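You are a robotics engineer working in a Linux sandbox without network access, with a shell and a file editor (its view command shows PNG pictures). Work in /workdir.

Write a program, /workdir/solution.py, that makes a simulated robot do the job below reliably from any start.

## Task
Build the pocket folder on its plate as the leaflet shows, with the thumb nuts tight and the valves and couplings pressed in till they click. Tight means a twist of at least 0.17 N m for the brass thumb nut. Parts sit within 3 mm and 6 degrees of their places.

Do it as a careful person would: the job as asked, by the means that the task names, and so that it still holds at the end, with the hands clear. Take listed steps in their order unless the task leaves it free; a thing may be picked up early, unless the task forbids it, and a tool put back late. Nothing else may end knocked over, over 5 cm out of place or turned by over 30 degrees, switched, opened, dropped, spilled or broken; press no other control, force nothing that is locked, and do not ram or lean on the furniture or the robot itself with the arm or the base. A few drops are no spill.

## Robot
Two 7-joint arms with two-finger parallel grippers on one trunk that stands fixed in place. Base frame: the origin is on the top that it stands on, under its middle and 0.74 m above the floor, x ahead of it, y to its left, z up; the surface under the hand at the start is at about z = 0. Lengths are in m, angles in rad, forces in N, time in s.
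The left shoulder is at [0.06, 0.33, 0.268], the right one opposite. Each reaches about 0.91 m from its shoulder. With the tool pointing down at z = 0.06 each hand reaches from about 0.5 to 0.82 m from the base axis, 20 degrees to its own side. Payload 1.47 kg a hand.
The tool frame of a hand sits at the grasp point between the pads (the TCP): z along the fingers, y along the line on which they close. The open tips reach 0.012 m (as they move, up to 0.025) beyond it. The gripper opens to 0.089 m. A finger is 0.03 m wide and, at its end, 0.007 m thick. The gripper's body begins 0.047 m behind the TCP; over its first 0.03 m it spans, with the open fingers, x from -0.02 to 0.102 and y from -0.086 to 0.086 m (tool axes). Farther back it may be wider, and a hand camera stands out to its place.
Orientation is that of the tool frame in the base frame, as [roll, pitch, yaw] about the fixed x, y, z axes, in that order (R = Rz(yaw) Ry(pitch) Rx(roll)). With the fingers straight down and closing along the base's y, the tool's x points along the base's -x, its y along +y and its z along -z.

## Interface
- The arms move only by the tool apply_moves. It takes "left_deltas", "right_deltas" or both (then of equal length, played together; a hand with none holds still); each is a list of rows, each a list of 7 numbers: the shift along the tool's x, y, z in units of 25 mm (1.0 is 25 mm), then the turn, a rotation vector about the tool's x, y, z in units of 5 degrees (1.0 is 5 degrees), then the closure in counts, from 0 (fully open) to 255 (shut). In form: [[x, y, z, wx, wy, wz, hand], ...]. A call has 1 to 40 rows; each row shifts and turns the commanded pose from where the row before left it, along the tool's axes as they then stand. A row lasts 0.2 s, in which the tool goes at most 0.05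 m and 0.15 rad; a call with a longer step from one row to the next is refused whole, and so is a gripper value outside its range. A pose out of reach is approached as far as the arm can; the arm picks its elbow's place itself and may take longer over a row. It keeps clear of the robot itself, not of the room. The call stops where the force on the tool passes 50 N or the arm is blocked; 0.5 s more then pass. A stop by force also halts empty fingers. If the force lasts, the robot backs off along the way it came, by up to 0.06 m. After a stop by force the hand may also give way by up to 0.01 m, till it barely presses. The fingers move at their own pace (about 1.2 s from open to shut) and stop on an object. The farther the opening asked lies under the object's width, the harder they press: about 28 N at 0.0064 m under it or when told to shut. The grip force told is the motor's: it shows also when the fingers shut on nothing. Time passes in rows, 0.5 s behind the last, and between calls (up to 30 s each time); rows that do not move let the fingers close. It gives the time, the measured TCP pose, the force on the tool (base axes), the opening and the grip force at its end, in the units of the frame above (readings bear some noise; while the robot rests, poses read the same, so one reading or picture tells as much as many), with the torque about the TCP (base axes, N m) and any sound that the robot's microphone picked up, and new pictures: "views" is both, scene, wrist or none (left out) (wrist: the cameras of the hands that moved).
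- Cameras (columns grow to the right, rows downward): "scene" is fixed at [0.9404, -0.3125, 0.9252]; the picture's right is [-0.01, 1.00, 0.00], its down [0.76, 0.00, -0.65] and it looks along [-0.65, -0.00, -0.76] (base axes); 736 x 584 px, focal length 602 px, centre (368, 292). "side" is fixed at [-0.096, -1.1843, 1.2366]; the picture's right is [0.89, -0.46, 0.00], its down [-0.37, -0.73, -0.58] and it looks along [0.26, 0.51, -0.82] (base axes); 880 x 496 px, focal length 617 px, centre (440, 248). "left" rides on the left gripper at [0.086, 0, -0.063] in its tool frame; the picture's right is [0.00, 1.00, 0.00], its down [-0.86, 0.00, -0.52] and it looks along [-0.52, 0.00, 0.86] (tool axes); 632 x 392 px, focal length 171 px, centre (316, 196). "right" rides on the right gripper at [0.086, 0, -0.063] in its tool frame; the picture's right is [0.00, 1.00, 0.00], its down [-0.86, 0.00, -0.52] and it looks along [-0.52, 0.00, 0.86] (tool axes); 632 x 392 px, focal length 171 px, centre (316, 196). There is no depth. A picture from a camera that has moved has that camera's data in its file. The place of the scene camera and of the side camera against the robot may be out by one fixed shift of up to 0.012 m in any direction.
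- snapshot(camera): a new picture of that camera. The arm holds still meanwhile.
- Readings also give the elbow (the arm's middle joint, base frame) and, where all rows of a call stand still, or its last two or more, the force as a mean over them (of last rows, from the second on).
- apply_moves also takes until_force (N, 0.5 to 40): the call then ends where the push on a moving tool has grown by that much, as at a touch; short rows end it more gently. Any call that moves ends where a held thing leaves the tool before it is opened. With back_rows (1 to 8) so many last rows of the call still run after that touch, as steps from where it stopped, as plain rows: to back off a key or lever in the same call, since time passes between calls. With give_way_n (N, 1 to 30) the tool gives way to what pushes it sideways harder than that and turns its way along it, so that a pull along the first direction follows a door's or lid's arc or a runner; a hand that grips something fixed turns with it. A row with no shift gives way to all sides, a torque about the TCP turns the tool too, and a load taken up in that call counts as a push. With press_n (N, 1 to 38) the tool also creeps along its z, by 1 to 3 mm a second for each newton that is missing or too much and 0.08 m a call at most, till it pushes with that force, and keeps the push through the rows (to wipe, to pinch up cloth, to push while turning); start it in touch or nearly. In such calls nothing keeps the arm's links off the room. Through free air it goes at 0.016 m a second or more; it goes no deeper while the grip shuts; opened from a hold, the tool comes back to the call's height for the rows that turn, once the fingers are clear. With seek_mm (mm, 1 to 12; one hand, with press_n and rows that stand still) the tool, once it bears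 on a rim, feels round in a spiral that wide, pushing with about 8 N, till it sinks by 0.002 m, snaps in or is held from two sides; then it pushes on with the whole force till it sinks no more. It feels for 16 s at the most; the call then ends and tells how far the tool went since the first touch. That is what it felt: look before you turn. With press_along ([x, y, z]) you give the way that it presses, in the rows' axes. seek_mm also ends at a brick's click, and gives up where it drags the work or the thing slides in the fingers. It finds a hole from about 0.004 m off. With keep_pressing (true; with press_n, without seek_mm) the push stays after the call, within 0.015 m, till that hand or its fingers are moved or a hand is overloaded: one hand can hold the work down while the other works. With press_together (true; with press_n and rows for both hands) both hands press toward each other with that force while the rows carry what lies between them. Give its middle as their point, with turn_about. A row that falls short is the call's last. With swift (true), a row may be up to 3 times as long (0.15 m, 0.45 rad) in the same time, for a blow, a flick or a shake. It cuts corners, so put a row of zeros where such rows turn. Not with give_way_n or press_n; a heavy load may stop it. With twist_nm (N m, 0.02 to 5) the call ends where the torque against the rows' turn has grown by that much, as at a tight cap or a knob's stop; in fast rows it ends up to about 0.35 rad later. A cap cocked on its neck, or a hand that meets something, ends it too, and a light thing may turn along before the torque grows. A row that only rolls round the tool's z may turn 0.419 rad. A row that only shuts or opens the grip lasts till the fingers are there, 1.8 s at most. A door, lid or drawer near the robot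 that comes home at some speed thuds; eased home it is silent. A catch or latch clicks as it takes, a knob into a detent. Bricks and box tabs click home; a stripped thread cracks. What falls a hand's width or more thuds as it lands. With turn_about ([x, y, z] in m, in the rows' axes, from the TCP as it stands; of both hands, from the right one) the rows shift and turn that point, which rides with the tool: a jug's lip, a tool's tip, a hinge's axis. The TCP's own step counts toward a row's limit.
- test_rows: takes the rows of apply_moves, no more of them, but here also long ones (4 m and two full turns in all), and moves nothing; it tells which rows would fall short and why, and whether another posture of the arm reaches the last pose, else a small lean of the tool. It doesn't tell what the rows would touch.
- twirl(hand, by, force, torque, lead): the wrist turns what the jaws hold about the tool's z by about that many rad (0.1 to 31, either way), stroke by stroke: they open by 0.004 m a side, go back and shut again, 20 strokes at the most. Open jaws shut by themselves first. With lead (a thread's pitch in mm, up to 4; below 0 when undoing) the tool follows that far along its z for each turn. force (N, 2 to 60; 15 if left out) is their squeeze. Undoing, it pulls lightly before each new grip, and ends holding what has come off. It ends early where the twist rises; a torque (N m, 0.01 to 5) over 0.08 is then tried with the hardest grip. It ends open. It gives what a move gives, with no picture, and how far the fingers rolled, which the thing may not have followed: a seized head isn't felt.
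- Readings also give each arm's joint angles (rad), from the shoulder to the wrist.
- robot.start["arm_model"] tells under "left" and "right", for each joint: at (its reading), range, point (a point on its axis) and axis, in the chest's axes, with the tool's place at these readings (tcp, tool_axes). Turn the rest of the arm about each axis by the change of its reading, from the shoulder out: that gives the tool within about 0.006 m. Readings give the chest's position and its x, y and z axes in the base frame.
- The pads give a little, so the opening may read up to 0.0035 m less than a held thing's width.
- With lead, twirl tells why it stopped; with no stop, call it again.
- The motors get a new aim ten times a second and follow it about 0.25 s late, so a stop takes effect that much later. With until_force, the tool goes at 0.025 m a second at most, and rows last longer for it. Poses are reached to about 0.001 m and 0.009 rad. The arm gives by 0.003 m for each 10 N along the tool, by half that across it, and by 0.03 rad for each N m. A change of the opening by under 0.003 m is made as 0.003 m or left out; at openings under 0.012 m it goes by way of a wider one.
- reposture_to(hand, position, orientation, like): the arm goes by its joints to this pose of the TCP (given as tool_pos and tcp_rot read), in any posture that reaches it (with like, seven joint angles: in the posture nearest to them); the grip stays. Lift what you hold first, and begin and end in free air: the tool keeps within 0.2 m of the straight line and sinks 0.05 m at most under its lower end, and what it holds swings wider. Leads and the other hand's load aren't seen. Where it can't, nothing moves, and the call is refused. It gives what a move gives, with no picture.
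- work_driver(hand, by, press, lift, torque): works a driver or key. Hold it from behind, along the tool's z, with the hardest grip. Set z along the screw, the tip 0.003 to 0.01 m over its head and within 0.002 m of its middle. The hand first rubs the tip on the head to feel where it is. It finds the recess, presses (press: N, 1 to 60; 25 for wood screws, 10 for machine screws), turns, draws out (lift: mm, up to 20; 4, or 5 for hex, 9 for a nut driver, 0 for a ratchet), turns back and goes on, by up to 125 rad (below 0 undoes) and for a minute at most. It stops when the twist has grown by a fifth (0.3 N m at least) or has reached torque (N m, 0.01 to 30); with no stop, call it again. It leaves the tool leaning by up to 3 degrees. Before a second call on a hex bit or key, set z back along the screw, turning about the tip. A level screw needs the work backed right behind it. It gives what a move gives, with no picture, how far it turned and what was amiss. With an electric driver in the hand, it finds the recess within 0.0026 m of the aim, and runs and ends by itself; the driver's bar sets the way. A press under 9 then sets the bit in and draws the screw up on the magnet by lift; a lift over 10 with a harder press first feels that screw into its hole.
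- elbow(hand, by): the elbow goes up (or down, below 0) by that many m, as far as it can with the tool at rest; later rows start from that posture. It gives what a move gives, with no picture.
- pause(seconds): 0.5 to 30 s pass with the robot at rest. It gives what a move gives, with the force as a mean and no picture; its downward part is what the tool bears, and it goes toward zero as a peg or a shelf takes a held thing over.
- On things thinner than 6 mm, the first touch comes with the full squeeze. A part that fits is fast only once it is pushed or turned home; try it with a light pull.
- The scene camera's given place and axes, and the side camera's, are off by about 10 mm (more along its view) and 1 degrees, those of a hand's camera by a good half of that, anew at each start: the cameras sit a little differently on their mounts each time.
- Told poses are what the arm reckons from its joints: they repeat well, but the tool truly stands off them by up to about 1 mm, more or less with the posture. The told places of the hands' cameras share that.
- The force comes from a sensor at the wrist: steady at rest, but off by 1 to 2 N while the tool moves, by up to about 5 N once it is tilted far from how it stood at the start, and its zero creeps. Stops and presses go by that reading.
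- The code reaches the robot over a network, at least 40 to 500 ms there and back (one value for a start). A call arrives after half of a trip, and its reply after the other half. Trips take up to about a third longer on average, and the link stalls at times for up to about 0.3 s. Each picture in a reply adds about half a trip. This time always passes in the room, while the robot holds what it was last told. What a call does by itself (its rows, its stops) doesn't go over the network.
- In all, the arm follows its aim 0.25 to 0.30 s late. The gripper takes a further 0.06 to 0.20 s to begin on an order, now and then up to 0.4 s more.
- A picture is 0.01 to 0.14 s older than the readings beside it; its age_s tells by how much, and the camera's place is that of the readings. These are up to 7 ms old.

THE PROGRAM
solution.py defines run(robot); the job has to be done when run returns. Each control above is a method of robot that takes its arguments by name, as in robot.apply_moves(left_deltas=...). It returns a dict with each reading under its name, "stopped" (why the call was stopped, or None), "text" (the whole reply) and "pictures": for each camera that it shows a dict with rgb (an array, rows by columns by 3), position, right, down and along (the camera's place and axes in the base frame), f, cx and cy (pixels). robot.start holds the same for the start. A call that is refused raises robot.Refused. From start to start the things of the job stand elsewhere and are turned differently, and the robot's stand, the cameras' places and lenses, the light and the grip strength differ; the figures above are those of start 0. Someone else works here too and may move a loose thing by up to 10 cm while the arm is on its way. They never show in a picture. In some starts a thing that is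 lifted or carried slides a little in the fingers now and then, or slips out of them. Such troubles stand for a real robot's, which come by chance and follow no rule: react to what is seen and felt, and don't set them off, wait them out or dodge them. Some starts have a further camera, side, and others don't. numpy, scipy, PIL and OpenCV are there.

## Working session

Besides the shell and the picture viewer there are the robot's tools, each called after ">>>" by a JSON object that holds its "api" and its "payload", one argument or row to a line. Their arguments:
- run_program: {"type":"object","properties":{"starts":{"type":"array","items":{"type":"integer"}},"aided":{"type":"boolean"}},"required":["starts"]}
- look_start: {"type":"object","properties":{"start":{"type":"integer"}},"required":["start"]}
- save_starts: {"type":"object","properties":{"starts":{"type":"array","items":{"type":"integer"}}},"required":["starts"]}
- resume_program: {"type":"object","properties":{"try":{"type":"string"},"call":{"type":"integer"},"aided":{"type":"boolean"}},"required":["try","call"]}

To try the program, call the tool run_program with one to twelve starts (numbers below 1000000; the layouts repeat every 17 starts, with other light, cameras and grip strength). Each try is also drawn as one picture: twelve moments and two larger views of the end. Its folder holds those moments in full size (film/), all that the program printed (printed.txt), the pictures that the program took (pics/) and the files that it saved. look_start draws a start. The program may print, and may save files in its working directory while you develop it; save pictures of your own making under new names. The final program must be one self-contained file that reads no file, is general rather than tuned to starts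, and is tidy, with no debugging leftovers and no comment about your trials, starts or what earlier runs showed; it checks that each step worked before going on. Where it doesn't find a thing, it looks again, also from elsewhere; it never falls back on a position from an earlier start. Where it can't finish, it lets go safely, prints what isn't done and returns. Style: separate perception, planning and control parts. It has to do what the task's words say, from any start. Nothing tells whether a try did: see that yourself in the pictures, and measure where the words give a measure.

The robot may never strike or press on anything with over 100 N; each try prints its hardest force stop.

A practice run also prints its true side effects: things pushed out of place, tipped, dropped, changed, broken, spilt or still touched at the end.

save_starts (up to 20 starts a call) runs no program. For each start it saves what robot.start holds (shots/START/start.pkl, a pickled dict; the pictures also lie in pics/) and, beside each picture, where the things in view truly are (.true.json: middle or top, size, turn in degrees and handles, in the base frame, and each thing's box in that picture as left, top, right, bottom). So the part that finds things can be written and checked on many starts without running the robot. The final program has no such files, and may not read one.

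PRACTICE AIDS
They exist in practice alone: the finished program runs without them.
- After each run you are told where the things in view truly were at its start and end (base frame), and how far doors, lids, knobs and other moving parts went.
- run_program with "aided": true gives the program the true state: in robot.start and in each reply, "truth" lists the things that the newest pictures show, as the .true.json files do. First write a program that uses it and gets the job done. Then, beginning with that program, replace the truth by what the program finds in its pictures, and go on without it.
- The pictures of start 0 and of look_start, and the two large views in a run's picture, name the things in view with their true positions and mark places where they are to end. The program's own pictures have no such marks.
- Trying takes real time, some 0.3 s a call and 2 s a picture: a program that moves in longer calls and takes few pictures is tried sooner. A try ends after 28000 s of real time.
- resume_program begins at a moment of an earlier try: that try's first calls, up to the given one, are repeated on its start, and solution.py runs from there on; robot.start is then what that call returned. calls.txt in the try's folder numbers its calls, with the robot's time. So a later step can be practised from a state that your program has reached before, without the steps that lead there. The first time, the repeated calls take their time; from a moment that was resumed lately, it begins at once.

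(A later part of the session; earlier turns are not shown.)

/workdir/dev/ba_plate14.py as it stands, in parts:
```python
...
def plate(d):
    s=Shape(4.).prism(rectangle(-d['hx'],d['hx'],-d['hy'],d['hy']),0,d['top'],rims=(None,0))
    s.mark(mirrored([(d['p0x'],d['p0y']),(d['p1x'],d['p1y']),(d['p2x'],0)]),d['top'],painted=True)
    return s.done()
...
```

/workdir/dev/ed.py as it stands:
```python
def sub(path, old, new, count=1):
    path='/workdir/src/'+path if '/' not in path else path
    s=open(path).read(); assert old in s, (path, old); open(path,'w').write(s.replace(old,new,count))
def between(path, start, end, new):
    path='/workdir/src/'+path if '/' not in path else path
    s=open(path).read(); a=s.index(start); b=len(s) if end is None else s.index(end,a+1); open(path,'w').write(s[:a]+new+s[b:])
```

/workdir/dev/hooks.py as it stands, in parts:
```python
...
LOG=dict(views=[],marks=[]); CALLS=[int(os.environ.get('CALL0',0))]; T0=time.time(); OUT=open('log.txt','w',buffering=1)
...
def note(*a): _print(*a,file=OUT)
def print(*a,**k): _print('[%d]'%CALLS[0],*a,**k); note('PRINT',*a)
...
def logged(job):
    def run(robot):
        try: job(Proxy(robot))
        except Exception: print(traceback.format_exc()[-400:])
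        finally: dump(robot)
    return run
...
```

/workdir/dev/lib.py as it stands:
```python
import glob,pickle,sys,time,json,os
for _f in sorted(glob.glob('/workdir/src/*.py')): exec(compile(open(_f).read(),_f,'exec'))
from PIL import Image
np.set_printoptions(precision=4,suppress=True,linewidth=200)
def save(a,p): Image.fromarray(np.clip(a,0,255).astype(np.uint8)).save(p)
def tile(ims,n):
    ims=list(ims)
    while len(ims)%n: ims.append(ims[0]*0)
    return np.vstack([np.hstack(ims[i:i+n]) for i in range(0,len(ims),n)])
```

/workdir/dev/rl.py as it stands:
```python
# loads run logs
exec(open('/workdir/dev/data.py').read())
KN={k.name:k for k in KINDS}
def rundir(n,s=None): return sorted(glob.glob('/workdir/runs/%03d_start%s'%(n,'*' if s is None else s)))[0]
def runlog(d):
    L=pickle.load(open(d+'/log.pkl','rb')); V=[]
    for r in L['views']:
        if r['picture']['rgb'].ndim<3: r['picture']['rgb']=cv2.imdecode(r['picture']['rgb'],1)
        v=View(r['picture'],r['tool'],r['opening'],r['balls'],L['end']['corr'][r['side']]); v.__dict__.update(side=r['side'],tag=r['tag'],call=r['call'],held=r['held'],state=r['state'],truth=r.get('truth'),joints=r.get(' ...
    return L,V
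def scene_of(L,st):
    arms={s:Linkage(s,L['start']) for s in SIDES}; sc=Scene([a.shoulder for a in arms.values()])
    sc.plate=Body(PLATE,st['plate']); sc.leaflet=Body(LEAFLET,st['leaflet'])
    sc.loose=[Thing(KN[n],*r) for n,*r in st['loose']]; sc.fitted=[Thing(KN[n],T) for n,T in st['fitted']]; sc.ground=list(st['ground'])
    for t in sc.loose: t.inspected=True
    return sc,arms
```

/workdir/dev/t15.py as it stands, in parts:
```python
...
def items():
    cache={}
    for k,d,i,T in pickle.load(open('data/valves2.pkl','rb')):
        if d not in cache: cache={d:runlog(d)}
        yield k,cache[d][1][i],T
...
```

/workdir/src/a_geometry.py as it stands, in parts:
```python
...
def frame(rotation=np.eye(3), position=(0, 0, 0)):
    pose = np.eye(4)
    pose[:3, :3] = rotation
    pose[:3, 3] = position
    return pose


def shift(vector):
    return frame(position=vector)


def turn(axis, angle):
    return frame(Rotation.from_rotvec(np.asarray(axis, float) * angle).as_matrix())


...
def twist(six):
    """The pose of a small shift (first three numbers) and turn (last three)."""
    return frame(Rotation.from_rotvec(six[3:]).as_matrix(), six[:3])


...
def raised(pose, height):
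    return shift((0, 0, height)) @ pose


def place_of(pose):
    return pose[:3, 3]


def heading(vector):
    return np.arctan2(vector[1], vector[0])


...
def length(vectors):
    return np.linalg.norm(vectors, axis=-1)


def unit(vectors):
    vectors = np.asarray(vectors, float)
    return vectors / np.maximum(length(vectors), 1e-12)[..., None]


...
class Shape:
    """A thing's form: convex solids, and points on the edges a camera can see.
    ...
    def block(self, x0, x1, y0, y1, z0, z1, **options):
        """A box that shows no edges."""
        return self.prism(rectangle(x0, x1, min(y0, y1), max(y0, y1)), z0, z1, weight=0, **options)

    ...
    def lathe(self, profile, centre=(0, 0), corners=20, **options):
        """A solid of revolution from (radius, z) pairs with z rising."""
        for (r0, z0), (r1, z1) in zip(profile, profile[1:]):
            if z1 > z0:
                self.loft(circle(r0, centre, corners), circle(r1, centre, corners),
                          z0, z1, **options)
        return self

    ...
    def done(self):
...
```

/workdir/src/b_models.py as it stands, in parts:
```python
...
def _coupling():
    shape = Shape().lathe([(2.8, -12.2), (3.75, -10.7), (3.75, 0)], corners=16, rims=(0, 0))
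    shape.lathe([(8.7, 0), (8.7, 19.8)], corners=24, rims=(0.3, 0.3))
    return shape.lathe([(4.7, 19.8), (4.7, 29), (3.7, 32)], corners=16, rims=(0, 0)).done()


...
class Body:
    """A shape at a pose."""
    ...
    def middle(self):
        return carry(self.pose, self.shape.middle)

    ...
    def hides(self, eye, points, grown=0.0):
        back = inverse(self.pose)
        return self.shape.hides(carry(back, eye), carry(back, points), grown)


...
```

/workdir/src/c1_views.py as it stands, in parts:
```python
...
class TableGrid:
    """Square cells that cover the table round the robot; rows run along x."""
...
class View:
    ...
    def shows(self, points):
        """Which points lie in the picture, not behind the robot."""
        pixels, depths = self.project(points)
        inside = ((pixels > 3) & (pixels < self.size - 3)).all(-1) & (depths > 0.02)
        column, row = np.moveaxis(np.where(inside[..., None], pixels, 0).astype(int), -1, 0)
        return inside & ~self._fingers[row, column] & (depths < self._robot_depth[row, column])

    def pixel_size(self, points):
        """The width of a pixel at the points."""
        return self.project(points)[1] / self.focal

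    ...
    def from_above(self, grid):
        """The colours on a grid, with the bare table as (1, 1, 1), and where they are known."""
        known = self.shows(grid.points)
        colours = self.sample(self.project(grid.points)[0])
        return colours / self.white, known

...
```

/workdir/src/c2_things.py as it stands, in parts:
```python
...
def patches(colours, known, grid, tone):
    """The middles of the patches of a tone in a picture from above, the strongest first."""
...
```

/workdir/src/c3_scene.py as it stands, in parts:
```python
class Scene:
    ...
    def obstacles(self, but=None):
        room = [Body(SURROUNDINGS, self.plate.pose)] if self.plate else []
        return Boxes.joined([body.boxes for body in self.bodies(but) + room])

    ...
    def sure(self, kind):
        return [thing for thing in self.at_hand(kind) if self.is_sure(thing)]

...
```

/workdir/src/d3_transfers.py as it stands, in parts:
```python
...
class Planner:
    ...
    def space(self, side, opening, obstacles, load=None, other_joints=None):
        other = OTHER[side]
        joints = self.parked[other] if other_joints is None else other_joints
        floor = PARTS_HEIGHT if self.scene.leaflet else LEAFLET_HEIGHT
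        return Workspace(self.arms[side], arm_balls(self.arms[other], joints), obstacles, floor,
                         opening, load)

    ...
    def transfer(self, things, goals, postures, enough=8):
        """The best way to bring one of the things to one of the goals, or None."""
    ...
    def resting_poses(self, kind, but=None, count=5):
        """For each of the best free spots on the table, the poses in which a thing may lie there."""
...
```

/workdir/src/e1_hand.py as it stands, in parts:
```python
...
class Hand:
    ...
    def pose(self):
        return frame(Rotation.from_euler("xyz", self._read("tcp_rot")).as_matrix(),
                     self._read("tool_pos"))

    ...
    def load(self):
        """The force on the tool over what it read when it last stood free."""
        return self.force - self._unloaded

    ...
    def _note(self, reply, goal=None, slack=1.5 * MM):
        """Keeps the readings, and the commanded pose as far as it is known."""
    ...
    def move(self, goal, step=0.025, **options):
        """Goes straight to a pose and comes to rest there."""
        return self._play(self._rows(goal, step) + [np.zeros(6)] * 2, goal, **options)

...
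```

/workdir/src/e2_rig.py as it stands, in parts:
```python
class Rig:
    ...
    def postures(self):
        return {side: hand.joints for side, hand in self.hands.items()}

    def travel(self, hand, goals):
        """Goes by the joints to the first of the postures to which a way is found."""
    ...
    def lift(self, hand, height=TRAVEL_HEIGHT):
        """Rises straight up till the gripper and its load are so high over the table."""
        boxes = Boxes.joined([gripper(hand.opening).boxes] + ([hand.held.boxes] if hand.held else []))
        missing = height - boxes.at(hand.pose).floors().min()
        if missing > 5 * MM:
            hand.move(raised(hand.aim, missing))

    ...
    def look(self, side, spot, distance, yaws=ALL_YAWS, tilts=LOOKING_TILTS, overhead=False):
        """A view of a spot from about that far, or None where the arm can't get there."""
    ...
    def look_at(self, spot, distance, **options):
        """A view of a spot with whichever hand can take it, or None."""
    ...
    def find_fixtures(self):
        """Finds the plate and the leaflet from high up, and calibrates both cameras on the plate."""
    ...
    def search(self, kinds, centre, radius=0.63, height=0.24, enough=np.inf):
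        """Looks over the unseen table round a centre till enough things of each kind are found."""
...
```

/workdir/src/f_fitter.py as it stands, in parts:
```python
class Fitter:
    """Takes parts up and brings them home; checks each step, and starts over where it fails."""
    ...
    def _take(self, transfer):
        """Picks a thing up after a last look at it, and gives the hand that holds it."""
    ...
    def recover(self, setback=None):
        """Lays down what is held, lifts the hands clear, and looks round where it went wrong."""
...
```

View /workdir/pics/a.png

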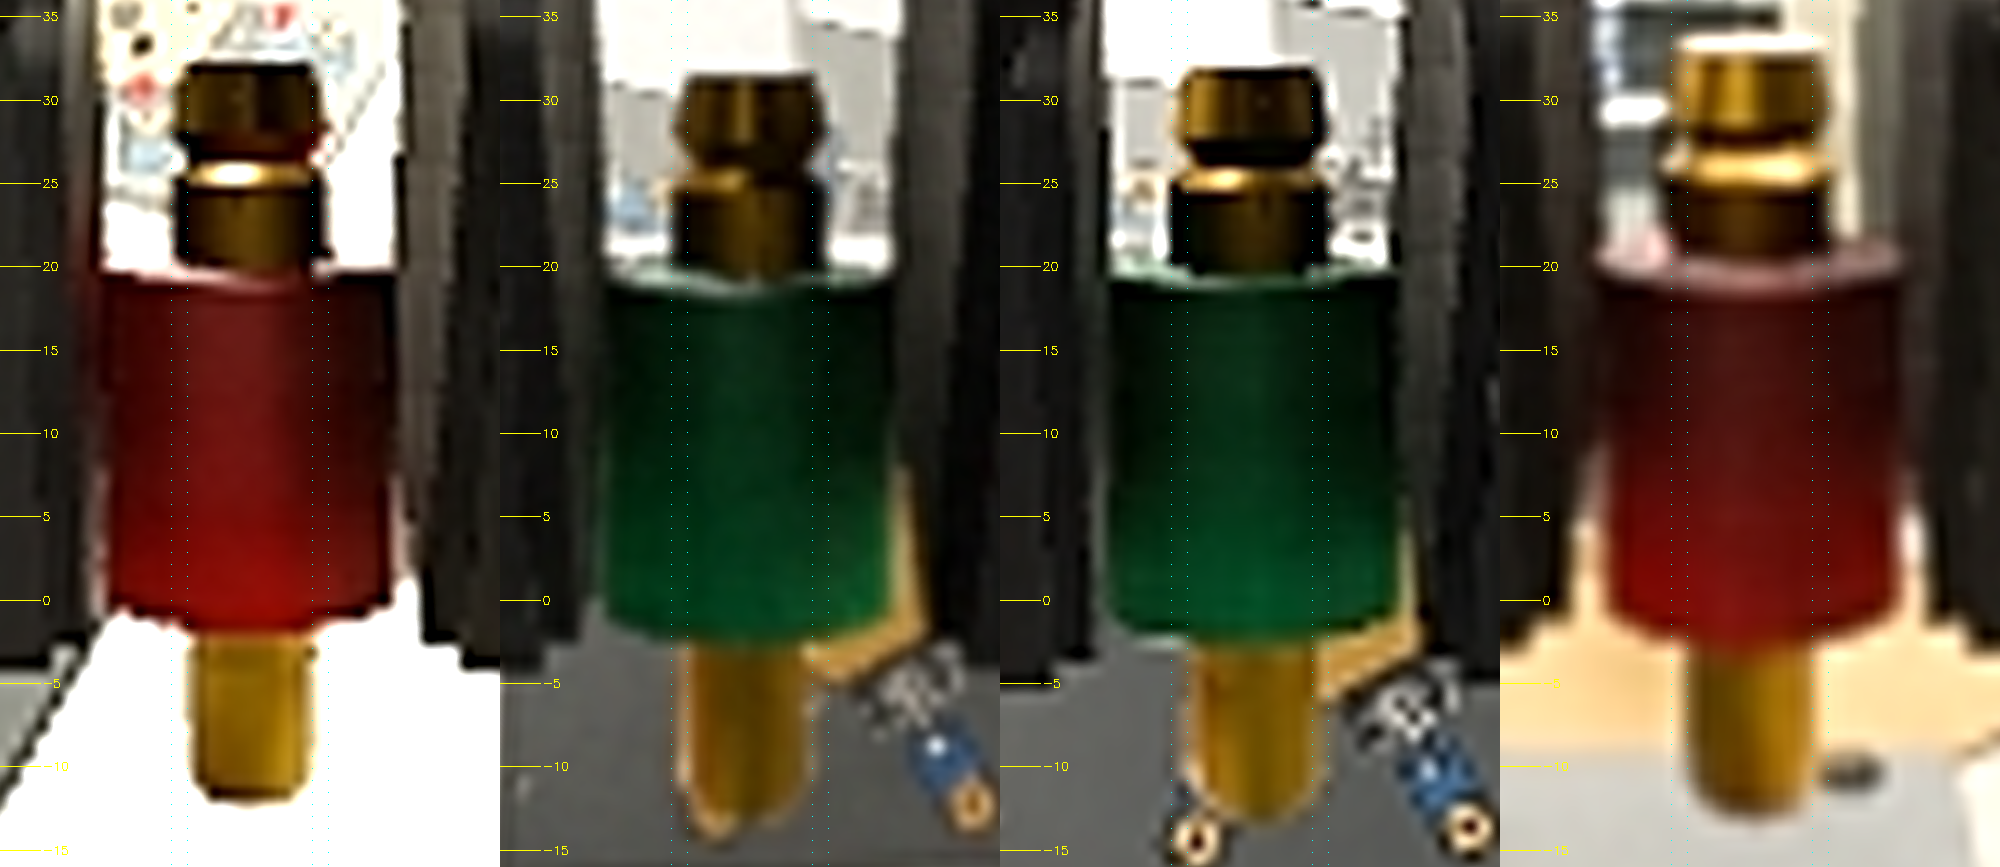

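```bash
cd /workdir; mkdir -p bak/src5; cp src/* bak/src5/; python - <<'E'
exec(open('dev/ed.py').read())
between('b_models.py','def _coupling','def _manifold','''def _coupling():
    shape = Shape(1.2).lathe([(2.9, -11), (3.75, -10), (3.75, 0)], corners=16, rims=(0, 0))
    shape.lathe([(8.7, 0), (8.7, 19.8)], corners=24, rims=(0.3, 0.3))
    shape.lathe([(4.7, 19.8), (4.7, 25), (3.7, 26.3)], corners=16, rims=(0, 0.5))
    return shape.lathe([(3.7, 26.3), (4.7, 28), (3.9, 32)], corners=16, rims=(0, 0)).done()


''')
E
grep -H "PRINT" runs/0{1[5-9],2}*/log.txt | grep -i "slip" | cut -c1-150; echo; grep -H "left the tool" runs/*/log.txt | cut -c1-210; echo; grep -H "measure_in_hand" runs/0{1[5-9],2}*/log.txt | awk -F'moved' '{s=$2; gsub(/[\[\]]/,"",s); split(s,a," "); if (a[1]^2+a[3]^2>9 || a[5]^2>36) print}' | cut -c1-150
```

```text
runs/021_start36/log.txt:PRINT long bar: the long bar slipped out of the fingers
runs/021_start36/log.txt:PRINT short bar: the short bar slipped out of the fingers
runs/021_start36/log.txt:PRINT thumb nut: the thumb nut slipped out of the fingers
runs/023_start47/log.txt:PRINT long bar: the long bar slipped out of the fingers
runs/025_start43/log.txt:PRINT valve: the valve slipped out of the fingers
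runs/025_start45/log.txt:PRINT valve: the valve slipped out of the fingers
runs/025_start45/log.txt:PRINT valve: the valve slipped out of the fingers
runs/025_start47/log.txt:PRINT valve: the valve slipped out of the fingers
runs/025_start47/log.txt:PRINT valve: the valve slipped out of the fingers
runs/029_start46/log.txt:PRINT cylinder: the cylinder slipped out of the fingers
runs/029_start47/log.txt:PRINT manifold: the manifold slipped out of the fingers

runs/021_start36/log.txt:108 221s l repos travel<arrive<_bring [387.4 480.3 115.6] F [-0.7, 1.4, 0.3] T [-0.13, -0.06, 0.0] w 0.0144 stopped (left hand): the held thing left the tool; the commanded pose is now 
runs/021_start36/log.txt:158 310s l apply reach<_take<fit [249.9 482.4  90.2] F [-0.4, 0.7, 0.6] T [-0.09, -0.08, 0.02] w 0.0152 stopped in row 5 (left hand): the held thing left the tool; the commanded pose is
runs/021_start36/log.txt:294 591s l apply lift<_take<fit [ 84.9 192.  113.3] F [-0.5, 0.1, 0.8] T [-0.02, -0.06, 0.0] w 0.0133 heard: thud stopped in row 4 (left hand): the held thing left the tool; the command
runs/023_start47/log.txt:110 261s l apply reach<_take<fit [465.2 339.5  74.6] F [0.0, 0.5, 0.3] T [-0.06, 0.0, 0.0] w 0.0153 stopped in row 4 (left hand): the held thing left the tool; the commanded pose is now
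runs/023_start47/log.txt:275 570s r apply reach<_line_up<_lay_down [ 412.3 -432.5   40.6] F [0.0, 0.1, 0.4] T [-0.01, -0.04, 0.01] w 0.0071 stopped in row 4 (right hand): the held thing left the tool; the comma
runs/025_start45/log.txt:563 1193s r repos travel<look<look_at [ 40.2 -74.1 126.6] F [-1.5, -1.0, 0.8] T [0.03, -0.17, -0.22] w 0.0061 stopped (right hand): the held thing left the tool; the commanded pose is n
runs/025_start47/log.txt:237 497s r repos travel<arrive<_bring [ 302.  -112.   123.3] F [-0.2, 0.4, 0.2] T [-0.06, -0.03, -0.02] w 0.0071 heard: thud stopped (right hand): the held thing left the tool; the comm
runs/025_start47/log.txt:333 708s r apply reach<_line_up<_install [377.8 196.6  80.2] F [0.9, -0.9, 1.3] T [0.05, -0.01, -0.04] w 0.0069 heard: snap stopped in row 3 (right hand): the held thing left the tool; 
runs/029_start46/log.txt:156 317s l apply reach<_take<fit [270.6 -63.8  80.3] F [0.0, -0.2, 0.0] T [0.03, 0.01, -0.01] w 0.0223 stopped in row 4 (left hand): the held thing left the tool; the commanded pose is 
runs/029_start47/log.txt:235 468s l repos travel<arrive<_bring [487.9 229.2 124.2] F [-0.3, -1.4, -0.4] T [0.08, -0.02, -0.01] w 0.0224 stopped (left hand): the held thing left the tool; the commanded pose is n

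runs/023_start43/log.txt:   # measure_in_hand ev 0.40 (was 0.28) moved [ 8.2  0.  -6.   0.  -5.7 -0.1]
runs/023_start45/log.txt:   # measure_in_hand ev 0.38 (was 0.04) moved [-4.8 -0.1 -1.1  0.   3.6  0.1]
runs/023_start45/log.txt:   # measure_in_hand ev 0.40 (was -0.00) moved [ -0.5   0.2   0.6  -0.2 -11.3  -0.2]
runs/023_start46/log.txt:   # measure_in_hand ev 0.33 (was 0.00) moved [ -1.5   0.   -0.4  -0.  -12.1   0. ]
runs/023_start46/log.txt:   # measure_in_hand ev 0.30 (was -0.01) moved [-5.9  0.1 -5.5 -0.  11.2 -0.2]
runs/023_start46/log.txt:   # measure_in_hand ev 0.49 (was 0.30) moved [  5.1   0.1   3.5  -0.1 -18.5  -0.3]
runs/023_start47/log.txt:   # measure_in_hand ev 0.24 (was 0.02) moved [ 1.7 -0.  11.9  0.  -4.2  0. ]
runs/023_start47/log.txt:   # measure_in_hand ev 0.32 (was 0.18) moved [-3.3 -0.1 -0.9  0.1 10.7  0.1]
runs/023_start47/log.txt:   # measure_in_hand ev 0.66 (was 0.59) moved [-4.9 -0.1  2.8  0.1  5.8  0.1]
runs/023_start47/log.txt:   # measure_in_hand ev 0.38 (was -0.09) moved [-4.3 -0.1 -1.4  0.  -2.3  0.1]
runs/023_start47/log.txt:   # measure_in_hand ev 0.72 (was 0.63) moved [-4.8 -0.   3.8 -0.   3.9  0.2]
runs/023_start47/log.txt:   # measure_in_hand ev 0.55 (was 0.44) moved [ 5.8 -0.  -5.2 -0.  -4.3  0.2]
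runs/023_start48/log.txt:   # measure_in_hand ev 0.46 (was 0.35) moved [-2.6 -0.1  2.6  0.  -2.2  0.1]
runs/023_start48/log.txt:   # measure_in_hand ev 0.71 (was 0.59) moved [-2.9 -0.   1.9 -0.   4.   0.1]
runs/023_start48/log.txt:   # measure_in_hand ev 0.31 (was -0.03) moved [-1.7  0.   1.1 -0.  14.3  0. ]
runs/023_start48/log.txt:   # measure_in_hand ev 0.37 (was 0.09) moved [ 3.5 -0.  -1.4  0.   1.7  0. ]
runs/023_start49/log.txt:   # measure_in_hand ev 0.47 (was 0.20) moved [ 0.5  0.1 -2.2 -0.   8.7  0. ]
runs/023_start50/log.txt:   # measure_in_hand ev 0.31 (was 0.20) moved [ 2.6  0.   1.6 -0.  -5.7 -0.1]
runs/023_start50/log.txt:   # measure_in_hand ev 0.16 (was 0.08) moved [ 1.3  0.1 -6.1 -0.   4.2 -0.2]
runs/023_start50/log.txt:   # measure_in_hand ev 0.18 (was 0.07) moved [ 1.1  0.1 -6.  -0.   4.1 -0.1]
runs/023_start50/log.txt:   # measure_in_hand ev 0.19 (was 0.03) moved [-10.3   0.1  -0.3  -0.    8.3  -0.1]
runs/025_start43/log.txt:   # measure_in_hand ev 0.29 (was -0.03) moved [  16.7   -0.4   32.8 -155.6   -0.    90.4]
runs/025_start44/log.txt:   # measure_in_hand ev 0.35 (was 0.20) moved [-5.8 -0.1  3.   0.   5.6  0.1]
runs/025_start45/log.txt:   # measure_in_hand ev 0.25 (was 0.01) moved [  23.8    0.5   28.1  145.6   -0.1 -105.8]
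runs/025_start45/log.txt:   # measure_in_hand ev 0.22 (was -0.29) moved [-1.2  0.1  9.2 -0.   1.7 -0.2]
runs/025_start45/log.txt:   # measure_in_hand ev 0.17 (was -0.21) moved [  18.2   -0.    28.2 -146.1    0.   105.1]
runs/025_start45/log.txt:   # measure_in_hand ev 0.18 (was -0.22) moved [  18.9    0.    28.3 -145.3    0.1  106.1]
runs/025_start45/log.txt:   # measure_in_hand ev 0.19 (was -0.29) moved [  18.3   -0.    28.  -146.     0.   105.2]
runs/025_start45/log.txt:   # measure_in_hand ev 0.10 (was -0.11) moved [ 20.4   0.1  30.5 153.6   0.  -93.9]
runs/025_start46/log.txt:   # measure_in_hand ev 0.24 (was -0.03) moved [ 8.   0.  -0.7 -0.  -3.8 -0.1]
runs/025_start46/log.txt:   # measure_in_hand ev 0.27 (was 0.16) moved [  16.4    0.4   42.2 -167.9    0.6   64.7]
runs/025_start47/log.txt:   # measure_in_hand ev 0.69 (was 0.43) moved [-3.8 -0.   4.4  0.   9.7  0. ]
runs/025_start47/log.txt:   # measure_in_hand ev 0.48 (was 0.22) moved [  18.5   -0.7   31.7 -152.1   -0.4   96.1]
runs/025_start47/log.txt:   # measure_in_hand ev 0.67 (was 0.57) moved [-5.6 -0.2  4.1  0.1  4.5 -0.1]
runs/025_start48/log.txt:   # measure_in_hand ev 0.57 (was 0.46) moved [-7.9 -0.1  8.2  0.1  2.9 -0.4]
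runs/029_start46/log.txt:   # measure_in_hand ev 0.58 (was 0.41) moved [-2.2  0.   5.3 -0.  -2.4 -0. ]
```

```bash
cd /workdir; for d in runs/*; do n=$(grep -c "_take<\|<_take" $d/log.txt 2>/dev/null); p=$(grep -c "# _plan" $d/log.txt 2>/dev/null); s=$(grep -c "slipped" $d/log.txt 2>/dev/null); echo -n "$(basename $d | sed s/_start/:/)=$p/$s "; done; ls runs/029_start47; cat runs/029_start47/*.txt | grep -v "^[0-9 ]" | head -20 | cut -c1-300
```

```text
002:3=/ 003:3=/ 004:3=/ 005:3=/ 006:3=/ 007:3=/ 008:3=/ 009:3=/ 010:3=/ 011:3=/ 012:3=/ 013:17=/ 013:18=/ 013:19=/ 013:20=/ 014:21=/ 014:22=/ 014:23=/ 014:24=/ 014:25=/ 014:26=/ 014:27=/ 014:28=/ 014:29=/ 014:30=/ 014:31=/ 014:32=/ 015:33=/ 016:20=/ 017:20=/ 018:34=/ 018:35=/ 018:36=/ 018:37=/ 018:38=/ 018:39=/ 018:40=/ 018:41=/ 018:42=/ 019:36=0/0 019:37=12/0 020:34=0/0 020:37=0/0 021:36=19/3 021:37=20/0 021:40=21/0 022:34=0/0 022:37=0/0 023:43=7/0 023:44=1/0 023:45=14/0 023:46=6/0 023:47=11/1 023:48=4/0 023:49=5/0 023:50=3/0 024:44=/ 025:43=16/1 025:44=16/0 025:45=17/2 025:46=5/0 025:47=17/2 025:48=17/0 026:46=0/0 027:46=0/0 028:44=0/0 029:36=8/0 029:43=10/0 029:44=8/0 029:45=8/0 029:46=7/1 029:47=5/1 029:48=7/0 029:53=8/0 calls.txt
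film
film.png
log.pkl
log.txt
pics
printed.txt
solution.py
src_used
PRINT manifold: the manifold slipped out of the fingers
PRINT STOP m no manifold was found that can be taken
PRINT fitted 3, clock 798 cpu 138 real 879 views 72
[235] manifold: the manifold slipped out of the fingers
[392] STOP m no manifold was found that can be taken
[392] fitted 3, clock 798 cpu 138 real 879 views 72
```

```bash
cd /workdir; python - <<'E'
exec(open('dev/rl.py').read())
L=pickle.load(open('runs/029_start47/log.pkl','rb'))
for v in L['views']:
    if v['call']>235 and v['truth']:
        print(v['call'],len(v['truth']),[t for t in v['truth'] if 'mani' in str(t)]); break
print(sorted(set(t.get('name') for v in L['views'] if v['truth'] for t in v['truth'])))
L,V=runlog('runs/029_start47'); ims=[]
for v in V:
    if v.call>235 and v.shows(np.array([0.544,0.251,0.015])) and v.pixel_size(np.array([0.544,0.251,0.015]))<1.5*MM and len(ims)<2: ims.append(v.colours); print(v.call)
save(np.hstack(ims),'pics/a.png')
E
```

```text
238 16 [{'name': 'air manifold', 'centre': [0.544, 0.251, 0.015], 'size': [0.124, 0.03, 0.022], 'yaw': -93.0, 'tilt': 90, 'foot_top_z': [0.0, 0.03]}]
['air cylinder', 'air manifold', 'brass thumb nut', 'long folding bar', 'pocket template', 'short folding bar', 'throttle valve']
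238
241
```

View /workdir/pics/a.png

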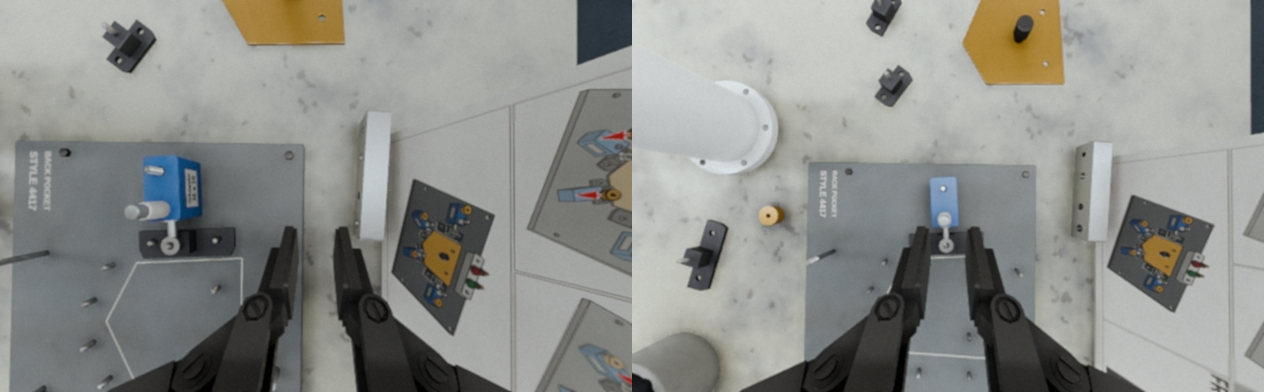

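```bash
cd /workdir; cat > dev/drops.py <<'E'
# development only: drops parts on purpose and photographs how they land
TN={'air cylinder':CYLINDER,'air manifold':MANIFOLD,'brass thumb nut':NUT,'long folding bar':LONG_BAR,'pocket template':TEMPLATE,'short folding bar':SHORT_BAR,'throttle valve':VALVE}
def dropjob(robot):
    rig=Rig(robot); f=Fitter(rig); sc=rig.scene; rig.find_fixtures(); rig.search(KINDS,sc.plate.middle,enough=1)
    rnd=np.random.default_rng(int(abs(sc.plate.pose[0,3])*1e6)); LOG['drops']=[]
    order=[CYLINDER,LONG_BAR,NUT,MANIFOLD,SHORT_BAR,VALVE,RED_COUPLING,CYLINDER,NUT,SHORT_BAR,GREEN_COUPLING,TEMPLATE]
    dropped=[]
    for kind in order:
        try:
            things=[t for t in sc.sure(kind) if t not in dropped]
            poses=next(rig.planner.resting_poses(kind)); tr=things and rig.planner.transfer(things,poses,rig.postures,2)
            if not tr: continue
            hand=f._take(tr); p0=place_of(hand.pose); before=[dict(t) for t in LOG.get('truth',[])]
            to=(sc.plate.middle-p0)*(1,1,0); mode=rnd.choice(['still','move','plate'],p=[.25,.45,.3])
            if mode=='plate':
                g=shift(to+rnd.uniform(-.1,.1,3)*(1,1,0)+0.01*Z)@hand.pose; sp=rig.planner.space(hand.side,hand.opening,sc.obstacles(),hand.held.boxes)
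                js=[j for y in (0,.7,-.7,1.5,-1.5) for _,j in itertools.islice(sp.postures(shift(place_of(g))@turn(Z,y)@frame(g[:3,:3]),hand.joints),1)]
                if js: rig.travel(hand,js)
            if mode!='still': hand.move(raised(hand.aim,0.012)@twist(np.r_[0,0,0,rnd.normal(size=2)*0.3,0]))
            step=(unit(to) if mode=='move' else unit(rnd.normal(size=3)*(1,1,0)))*(0 if mode=='still' else rnd.uniform(0.005,0.02))
            row=np.r_[step@hand.aim[:3,:3]/0.025,0,0,0]; shut=255*(1-hand.asked/FULL_OPENING); op=hand.held_width+3*MM; hand.held=None; hand.asked=op
            r=robot.apply_moves(**{hand.side+'_deltas':[[*row,shut]]+[[*row,255*(1-op/FULL_OPENING)]]*4}); hand._note(r)
            spot=place_of(hand.pose)*(1,1,0); rig.lift(hand,0.1); first=len(LOG['views'])
            v=rig.look_at(spot,0.2)
            name=[n for n,k in TN.items() if k is kind]; t=None
            if name:
                new=[t for t in LOG['truth'] if t['name']==name[0] and all(length(np.array(t['centre'][:2])-o.middle[:2])>0.025 for o in sc.loose if o.kind is kind)]
                t=min(new,key=lambda t:length(np.array(t['centre'])-spot)) if new else None; at=t and np.array(t['centre'])
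            elif v:
                grid=TableGrid(2*MM,10*MM,spot[:2]-.25,spot[:2]+.25); s=patches(*v.from_above(grid),grid,kind.tones[0]); s=s[~sc.leaflet.hides(v.eye,s)] if len(s) else s; at=s[0] if len(s) else None
            if at is not None and at[2]>-0.05:
                y0=heading(rig.hands[rig.active].pose[:3,0])
                for k in range(3): rig.look(rig.active,at,0.135,y0+(120*k+np.array([0,-25,25]))*DEG,np.array([10,0,25])*DEG)
                sc.loose.append(Body(Shape().block(*(np.array([-1,1,-1,1,-.7,.7])*kind.shape.radius/MM*0.8)).done(),shift(at))); b=sc.loose[-1]; b.kind=None; b.evidence=b.pixel=b.support=0
                sc.feet.append(sc.loose.pop())
            LOG['drops'].append(dict(kind=kind.name,mode=mode,spot=spot,at=at,truth=t,views=(first,len(LOG['views']))))
            note('DROP',kind.name,mode,np.round(spot,3),None if at is None else np.round(at-spot,3),t and (t['tilt'],t['foot_top_z']))
        except (Setback,Hopeless) as e:
            note('PRINT',e); f.recover()
E
cat > solution.py <<'E'
exec(open('/workdir/dev/hooks.py').read())
exec(open('/workdir/dev/drops.py').read())
run=logged(dropjob)
E
```

```text
(no output)
```

>>> {"api": "run_program", "payload": {
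  "starts": [54,55,56,58,59,61,63,66],
  "aided": true
}}

```text
start 54: the program ran to its end; ended at 694 s after 286 calls; force stops 0; side effects: none; picture: runs/030_start54/film.png
truly, at the start (base frame, m): pocket template middle [0.564, 0.542, 0.013], turned 70.0 degrees; long folding bar middle [0.029, 0.591, 0.014], turned -89.0 degrees; air cylinder middle [0.206, -0.118, 0.015], turned -65.0 degrees; short folding bar middle [0.225, 0.596, 0.014], turned -107.0 degrees; air cylinder middle [0.253, -0.289, 0.015], turned -13.0 degrees; short folding bar middle [0.003, 0.432, 0.014], turned -132.0 degrees; air cylinder middle [0.403, -0.308, 0.015], turned 141.0 degrees; long folding bar middle [0.384, 0.512, 0.014], turned -20.0 degrees; air cylinder middle [0.568, -0.088, 0.015], turned 95.0 degrees; air manifold middle [0.328, 0.692, 0.011], turned -161.0 degrees; brass thumb nut middle [0.196, -0.236, 0.007], turned 167.0 degrees; throttle valve middle [0.354, -0.213, 0.007], turned -57.0 degrees; brass thumb nut middle [0.183, -0.041, 0.007], turned -113.0 degrees; throttle valve middle [0.439, -0.015, 0.007], turned -6.0 degrees; brass thumb nut middle [0.086, 0.028, 0.007], turned 16.0 degrees; throttle valve middle [0.296, -0.204, 0.007], turned 145.0 degrees
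truly, at the end (base frame, m): pocket template middle [0.555, 0.511, 0.013], turned 67.0 degrees; long folding bar middle [0.029, 0.591, 0.014], turned -89.0 degrees; air cylinder middle [0.228, -0.034, 0.015], turned 17.0 degrees; short folding bar middle [0.425, 0.11, 0.028], turned -89.0 degrees; air cylinder middle [0.253, -0.289, 0.015], turned -13.0 degrees; short folding bar middle [0.409, 0.218, 0.028], turned -119.0 degrees; air cylinder middle [0.403, -0.308, 0.015], turned 141.0 degrees; long folding bar middle [0.404, 0.513, 0.014], turned -41.0 degrees; air cylinder middle [0.531, -0.059, 0.015], turned 47.0 degrees; air manifold middle [0.328, 0.692, 0.011], turned -161.0 degrees; brass thumb nut middle [0.283, -0.078, 0.012], turned 86.0 degrees; throttle valve middle [0.201, 0.344, 0.021], turned 30.0 degrees; brass thumb nut middle [0.183, -0.041, 0.007], turned -113.0 degrees; throttle valve middle [0.439, -0.015, 0.007], turned -6.0 degrees; brass thumb nut middle [0.086, 0.028, 0.007], turned 16.0 degrees; throttle valve middle [0.296, -0.204, 0.007], turned 145.0 degrees
[286] fitted 0, clock 693 cpu 76 real 747 views 51

start 55: the program ran to its end; ended at 566 s after 280 calls; force stops 0; side effects: none; picture: runs/030_start55/film.png
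truly, at the start (base frame, m): pocket template middle [0.447, 0.594, 0.013], turned -159.0 degrees; long folding bar middle [0.094, 0.476, 0.014], turned -98.0 degrees; air cylinder middle [0.215, -0.061, 0.015], turned 91.0 degrees; short folding bar middle [0.099, 0.652, 0.014], turned -27.0 degrees; air cylinder middle [0.501, 0.212, 0.015], turned -94.0 degrees; short folding bar middle [0.311, 0.802, 0.014], turned -173.0 degrees; air cylinder middle [0.278, 0.089, 0.015], turned 120.0 degrees; long folding bar middle [0.213, 0.71, 0.014], turned -95.0 degrees; air cylinder middle [0.474, -0.178, 0.015], turned -170.0 degrees; air manifold middle [0.472, 0.791, 0.011], turned -99.0 degrees; brass thumb nut middle [0.088, -0.115, 0.007], turned 16.0 degrees; throttle valve middle [0.609, 0.031, 0.007], turned -74.0 degrees; brass thumb nut middle [0.131, 0.166, 0.007], turned -114.0 degrees; throttle valve middle [0.518, 0.159, 0.007], turned -167.0 degrees; brass thumb nut middle [0.176, -0.229, 0.007], turned 152.0 degrees; throttle valve middle [0.155, 0.024, 0.007], turned -110.0 degrees
truly, at the end (base frame, m): pocket template middle [0.377, 0.662, 0.013], turned -159.0 degrees; long folding bar middle [0.094, 0.476, 0.014], turned -98.0 degrees; air cylinder middle [0.182, -0.021, 0.015], turned 86.0 degrees; short folding bar middle [0.104, 0.647, 0.014], turned -17.0 degrees; air cylinder middle [0.501, 0.212, 0.015], turned -94.0 degrees; short folding bar middle [0.3, 0.756, 0.014], turned 177.0 degrees; air cylinder middle [0.344, 0.05, 0.015], turned -53.0 degrees; long folding bar middle [0.243, 0.685, 0.008], turned -102.0 degrees; air cylinder middle [0.474, -0.178, 0.015], turned -170.0 degrees; air manifold middle [0.527, 0.726, 0.011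], turned -80.0 degrees; brass thumb nut middle [0.088, -0.115, 0.007], turned 16.0 degrees; throttle valve middle [0.609, 0.031, 0.007], turned -74.0 degrees; brass thumb nut middle [0.24, 0.1, 0.007], turned -50.0 degrees; throttle valve middle [0.518, 0.159, 0.007], turned -167.0 degrees; brass thumb nut middle [0.176, -0.229, 0.007], turned 152.0 degrees; throttle valve middle [0.146, 0.325, 0.007], turned 79.0 degrees
[280] fitted 0, clock 566 cpu 80 real 679 views 47

start 56: the program ran to its end; ended at 507 s after 233 calls; force stops 0; side effects: none; picture: runs/030_start56/film.png
truly, at the start (base frame, m): pocket template middle [0.439, 0.036, 0.013], turned 27.0 degrees; long folding bar middle [0.091, -0.041, 0.014], turned 102.0 degrees; air cylinder middle [0.133, -0.67, 0.015], turned 22.0 degrees; short folding bar middle [0.264, 0.02, 0.014], turned 105.0 degrees; air cylinder middle [0.322, -0.57, 0.015], turned -120.0 degrees; short folding bar middle [0.102, 0.078, 0.014], turned -23.0 degrees; air cylinder middle [0.323, -0.716, 0.015], turned 162.0 degrees; long folding bar middle [0.267, 0.095, 0.014], turned 172.0 degrees; air cylinder middle [0.228, -0.85, 0.015], turned 92.0 degrees; air manifold middle [0.376, 0.204, 0.011], turned -178.0 degrees; brass thumb nut middle [0.086, -0.418, 0.007], turned -32.0 degrees; throttle valve middle [0.526, -0.586, 0.007], turned 172.0 degrees; brass thumb nut middle [0.119, -0.54, 0.007], turned -118.0 degrees; throttle valve middle [0.246, -0.781, 0.007], turned 165.0 degrees; brass thumb nut middle [0.15, -0.468, 0.007], turned -161.0 degrees; throttle valve middle [0.411, -0.505, 0.007], turned -117.0 degrees
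truly, at the end (base frame, m): pocket template middle [0.438, 0.036, 0.013], turned 27.0 degrees; long folding bar middle [0.091, -0.041, 0.014], turned 102.0 degrees; air cylinder middle [0.133, -0.668, 0.015], turned 29.0 degrees; short folding bar middle [0.275, -0.216, 0.034], turned 98.0 degrees; air cylinder middle [0.366, -0.56, 0.015], turned -49.0 degrees; short folding bar middle [0.091, 0.051, 0.014], turned -28.0 degrees; air cylinder middle [0.323, -0.716, 0.015], turned 162.0 degrees; long folding bar middle [0.304, -0.185, 0.028], turned -165.0 degrees; air cylinder middle [0.228, -0.85, 0.015], turned 92.0 degrees; air manifold middle [0.366, 0.166, 0.011], turned -157.0 degrees; brass thumb nut middle [0.086, -0.418, 0.007], turned -32.0 degrees; throttle valve middle [0.526, -0.586, 0.007], turned 172.0 degrees; brass thumb nut middle [0.119, -0.54, 0.007], turned -118.0 degrees; throttle valve middle [0.246, -0.781, 0.007], turned 165.0 degrees; brass thumb nut middle [0.15, -0.468, 0.007], turned -161.0 degrees; throttle valve middle [0.411, -0.505, 0.007], turned -117.0 degrees
[233] fitted 0, clock 507 cpu 53 real 556 views 37

start 58: the program ran to its end; ended at 520 s after 271 calls; force stops 0; side effects: none; picture: runs/030_start58/film.png
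truly, at the start (base frame, m): pocket template middle [0.432, 0.644, 0.013], turned -171.0 degrees; long folding bar middle [0.19, 0.769, 0.014], turned 160.0 degrees; air cylinder middle [0.29, -0.038, 0.015], turned 106.0 degrees; short folding bar middle [0.34, 0.807, 0.014], turned -31.0 degrees; air cylinder middle [0.153, -0.207, 0.015], turned -100.0 degrees; short folding bar middle [0.293, 0.705, 0.014], turned 147.0 degrees; air cylinder middle [0.332, -0.107, 0.015], turned -102.0 degrees; long folding bar middle [0.103, 0.537, 0.014], turned -66.0 degrees; air cylinder middle [0.434, -0.142, 0.015], turned 172.0 degrees; air manifold middle [0.29, 0.589, 0.011], turned 93.0 degrees; brass thumb nut middle [0.136, 0.181, 0.007], turned -65.0 degrees; throttle valve middle [0.075, 0.072, 0.007], turned 96.0 degrees; brass thumb nut middle [0.207, -0.149, 0.007], turned 56.0 degrees; throttle valve middle [0.314, 0.051, 0.007], turned 142.0 degrees; brass thumb nut middle [0.145, -0.094, 0.007], turned 89.0 degrees; throttle valve middle [0.045, 0.199, 0.007], turned 176.0 degrees
truly, at the end (base frame, m): 
[260] Traceback (most recent call last):
  File "<string>", line 63, in run
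  File "<string>", line 11, in dropjob
StopIteration

[260] fitted 0, clock 520 cpu 68 real 605 views 42

start 59: the program ran to its end; ended at 552 s after 252 calls; force stops 0; side effects: none; picture: runs/030_start59/film.png
truly, at the start (base frame, m): pocket template middle [0.471, 0.521, 0.013], turned -178.0 degrees; long folding bar middle [0.267, 0.514, 0.014], turned 0.0 degrees; air cylinder middle [0.074, 0.118, 0.015], turned 114.0 degrees; short folding bar middle [0.068, 0.46, 0.014], turned -89.0 degrees; air cylinder middle [0.257, -0.164, 0.015], turned -139.0 degrees; short folding bar middle [0.068, 0.538, 0.014], turned -70.0 degrees; air cylinder middle [0.308, -0.063, 0.015], turned -179.0 degrees; long folding bar middle [0.223, 0.599, 0.014], turned 137.0 degrees; air cylinder middle [0.512, -0.281, 0.015], turned 98.0 degrees; air manifold middle [0.423, 0.66, 0.011], turned -38.0 degrees; brass thumb nut middle [0.155, 0.292, 0.007], turned -157.0 degrees; throttle valve middle [0.374, -0.209, 0.007], turned 131.0 degrees; brass thumb nut middle [0.61, -0.128, 0.007], turned -31.0 degrees; throttle valve middle [0.099, -0.153, 0.007], turned 82.0 degrees; brass thumb nut middle [0.303, -0.252, 0.007], turned 173.0 degrees; throttle valve middle [0.504, 0.12, 0.007], turned -79.0 degrees
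truly, at the end (base frame, m): pocket template middle [0.471, 0.521, 0.013], turned -178.0 degrees; long folding bar middle [0.249, 0.493, 0.014], turned -4.0 degrees; air cylinder middle [0.073, 0.086, 0.015], turned 65.0 degrees; short folding bar middle [0.07, 0.461, 0.014], turned -86.0 degrees; air cylinder middle [0.257, -0.164, 0.015], turned -139.0 degrees; short folding bar middle [0.069, 0.545, 0.014], turned -92.0 degrees; air cylinder middle [0.314, 0.088, 0.029], turned -53.0 degrees; long folding bar middle [0.223, 0.599, 0.014], turned 137.0 degrees; air cylinder middle [0.512, -0.281, 0.015], turned 98.0 degrees; air manifold middle [0.368, 0.597, 0.013], turned -33.0 degrees; brass thumb nut middle [0.155, 0.292, 0.007], turned -157.0 degrees; throttle valve middle [0.374, -0.209, 0.007], turned 131.0 degrees; brass thumb nut middle [0.773, -0.082, 0.012], turned -14.0 degrees; throttle valve middle [0.099, -0.153, 0.007], turned 82.0 degrees; brass thumb nut middle [0.303, -0.252, 0.007], turned 173.0 degrees; throttle valve middle [0.542, 0.084, 0.007], turned 170.0 degrees
[252] Traceback (most recent call last):
  File "<string>", line 63, in run
  File "<string>", line 11, in dropjob
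StopIteration

[252] fitted 0, clock 552 cpu 66 real 611 views 40

start 61: the program ran to its end; ended at 674 s after 288 calls; force stops 0; side effects: none; picture: runs/030_start61/film.png
truly, at the start (base frame, m): pocket template middle [0.466, 0.436, 0.013], turned 157.0 degrees; long folding bar middle [0.263, 0.385, 0.014], turned -53.0 degrees; air cylinder middle [0.354, -0.361, 0.015], turned -177.0 degrees; short folding bar middle [0.339, 0.599, 0.014], turned 114.0 degrees; air cylinder middle [0.054, -0.12, 0.015], turned -132.0 degrees; short folding bar middle [0.027, 0.142, 0.014], turned -23.0 degrees; air cylinder middle [0.105, -0.202, 0.015], turned 76.0 degrees; long folding bar middle [0.125, 0.462, 0.014], turned -143.0 degrees; air cylinder middle [0.228, -0.264, 0.015], turned -153.0 degrees; air manifold middle [0.24, 0.573, 0.011], turned 121.0 degrees; brass thumb nut middle [0.47, -0.036, 0.007], turned -164.0 degrees; throttle valve middle [0.474, -0.16, 0.007], turned 40.0 degrees; brass thumb nut middle [0.238, -0.129, 0.007], turned 3.0 degrees; throttle valve middle [0.375, -0.096, 0.007], turned -178.0 degrees; brass thumb nut middle [0.471, -0.091, 0.007], turned 174.0 degrees; throttle valve middle [0.175, -0.41, 0.007], turned -66.0 degrees
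truly, at the end (base frame, m): 
[288] Traceback (most recent call last):
  File "<string>", line 63, in run
  File "<string>", line 11, in dropjob
StopIteration

[288] fitted 0, clock 673 cpu 75 real 763 views 46

start 63: the program ran to its end; ended at 631 s after 337 calls; force stops 0; side effects: none; picture: runs/030_start63/film.png
truly, at the start (base frame, m): pocket template middle [0.435, 0.56, 0.013], turned -38.0 degrees; long folding bar middle [0.018, 0.512, 0.014], turned -80.0 degrees; air cylinder middle [0.327, -0.171, 0.015], turned -8.0 degrees; short folding bar middle [0.246, 0.696, 0.014], turned 145.0 degrees; air cylinder middle [0.096, 0.0, 0.015], turned 9.0 degrees; short folding bar middle [0.119, 0.491, 0.014], turned 173.0 degrees; air cylinder middle [0.285, -0.065, 0.015], turned 86.0 degrees; long folding bar middle [0.529, 0.782, 0.014], turned 143.0 degrees; air cylinder middle [0.246, -0.181, 0.015], turned 40.0 degrees; air manifold middle [0.311, 0.815, 0.011], turned 65.0 degrees; brass thumb nut middle [0.397, -0.114, 0.007], turned 96.0 degrees; throttle valve middle [0.517, 0.058, 0.007], turned 57.0 degrees; brass thumb nut middle [0.106, 0.24, 0.007], turned 129.0 degrees; throttle valve middle [0.467, -0.125, 0.007], turned -38.0 degrees; brass thumb nut middle [0.176, -0.012, 0.007], turned -116.0 degrees; throttle valve middle [0.208, 0.03, 0.007], turned -143.0 degrees
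truly, at the end (base frame, m): pocket template middle [0.435, 0.56, 0.013], turned -38.0 degrees; long folding bar middle [0.299, 0.251, 0.032], turned -95.0 degrees; air cylinder middle [0.327, -0.171, 0.015], turned -8.0 degrees; short folding bar middle [0.211, 0.641, 0.014], turned 4.0 degrees; air cylinder middle [0.096, 0.0, 0.015], turned 9.0 degrees; short folding bar middle [0.118, 0.489, 0.014], turned 165.0 degrees; air cylinder middle [0.248, -0.11, 0.015], turned 89.0 degrees; long folding bar middle [0.529, 0.782, 0.014], turned 143.0 degrees; air cylinder middle [0.232, -0.186, 0.015], turned 27.0 degrees; air manifold middle [0.311, 0.815, 0.011], turned 65.0 degrees; brass thumb nut middle [0.397, -0.114, 0.007], turned 96.0 degrees; throttle valve middle [0.517, 0.058, 0.007], turned 57.0 degrees; brass thumb nut middle [0.106, 0.24, 0.007], turned 129.0 degrees; throttle valve middle [0.467, -0.125, 0.007], turned -38.0 degrees; brass thumb nut middle [0.391, 0.421, 0.026], turned 159.0 degrees; throttle valve middle [0.335, 0.071, 0.007], turned 106.0 degrees
[312] Traceback (most recent call last):
  File "<string>", line 63, in run
  File "<string>", line 11, in dropjob
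StopIteration

[312] fitted 0, clock 630 cpu 84 real 715 views 54

start 66: the program ran to its end; ended at 627 s after 301 calls; force stops 0; side effects: none; picture: runs/030_start66/film.png
truly, at the start (base frame, m): pocket template middle [0.411, 0.444, 0.013], turned 31.0 degrees; long folding bar middle [0.238, 0.421, 0.014], turned -168.0 degrees; air cylinder middle [0.08, 0.089, 0.015], turned 140.0 degrees; short folding bar middle [0.151, 0.529, 0.014], turned 82.0 degrees; air cylinder middle [0.104, -0.057, 0.015], turned -82.0 degrees; short folding bar middle [0.419, 0.624, 0.014], turned 180.0 degrees; air cylinder middle [0.289, -0.209, 0.015], turned -9.0 degrees; long folding bar middle [0.237, 0.654, 0.014], turned -110.0 degrees; air cylinder middle [0.46, -0.295, 0.015], turned 42.0 degrees; air manifold middle [0.422, 0.571, 0.011], turned 3.0 degrees; brass thumb nut middle [0.207, -0.068, 0.007], turned -136.0 degrees; throttle valve middle [0.326, -0.094, 0.007], turned 113.0 degrees; brass thumb nut middle [0.376, -0.094, 0.007], turned -22.0 degrees; throttle valve middle [0.531, -0.157, 0.007], turned -54.0 degrees; brass thumb nut middle [0.257, -0.295, 0.007], turned 98.0 degrees; throttle valve middle [0.352, -0.159, 0.007], turned 88.0 degrees
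truly, at the end (base frame, m): pocket template middle [0.411, 0.444, 0.013], turned 31.0 degrees; long folding bar middle [0.313, 0.209, 0.032], turned -151.0 degrees; air cylinder middle [0.08, 0.089, 0.015], turned 140.0 degrees; short folding bar middle [0.237, 0.186, 0.028], turned 93.0 degrees; air cylinder middle [0.087, -0.05, 0.015], turned -80.0 degrees; short folding bar middle [0.419, 0.624, 0.014], turned 180.0 degrees; air cylinder middle [0.289, -0.209, 0.015], turned -9.0 degrees; long folding bar middle [0.237, 0.654, 0.014], turned -110.0 degrees; air cylinder middle [0.46, -0.295, 0.015], turned 42.0 degrees; air manifold middle [0.418, 0.546, 0.013], turned 11.0 degrees; brass thumb nut middle [0.147, -0.064, 0.007], turned -59.0 degrees; throttle valve middle [0.239, 0.257, 0.021], turned 25.0 degrees; brass thumb nut middle [0.376, -0.094, 0.007], turned -22.0 degrees; throttle valve middle [0.531, -0.157, 0.007], turned -54.0 degrees; brass thumb nut middle [0.257, -0.295, 0.007], turned 98.0 degrees; throttle valve middle [0.352, -0.159, 0.007], turned 88.0 degrees
[280] fitted 0, clock 626 cpu 71 real 692 views 45
```

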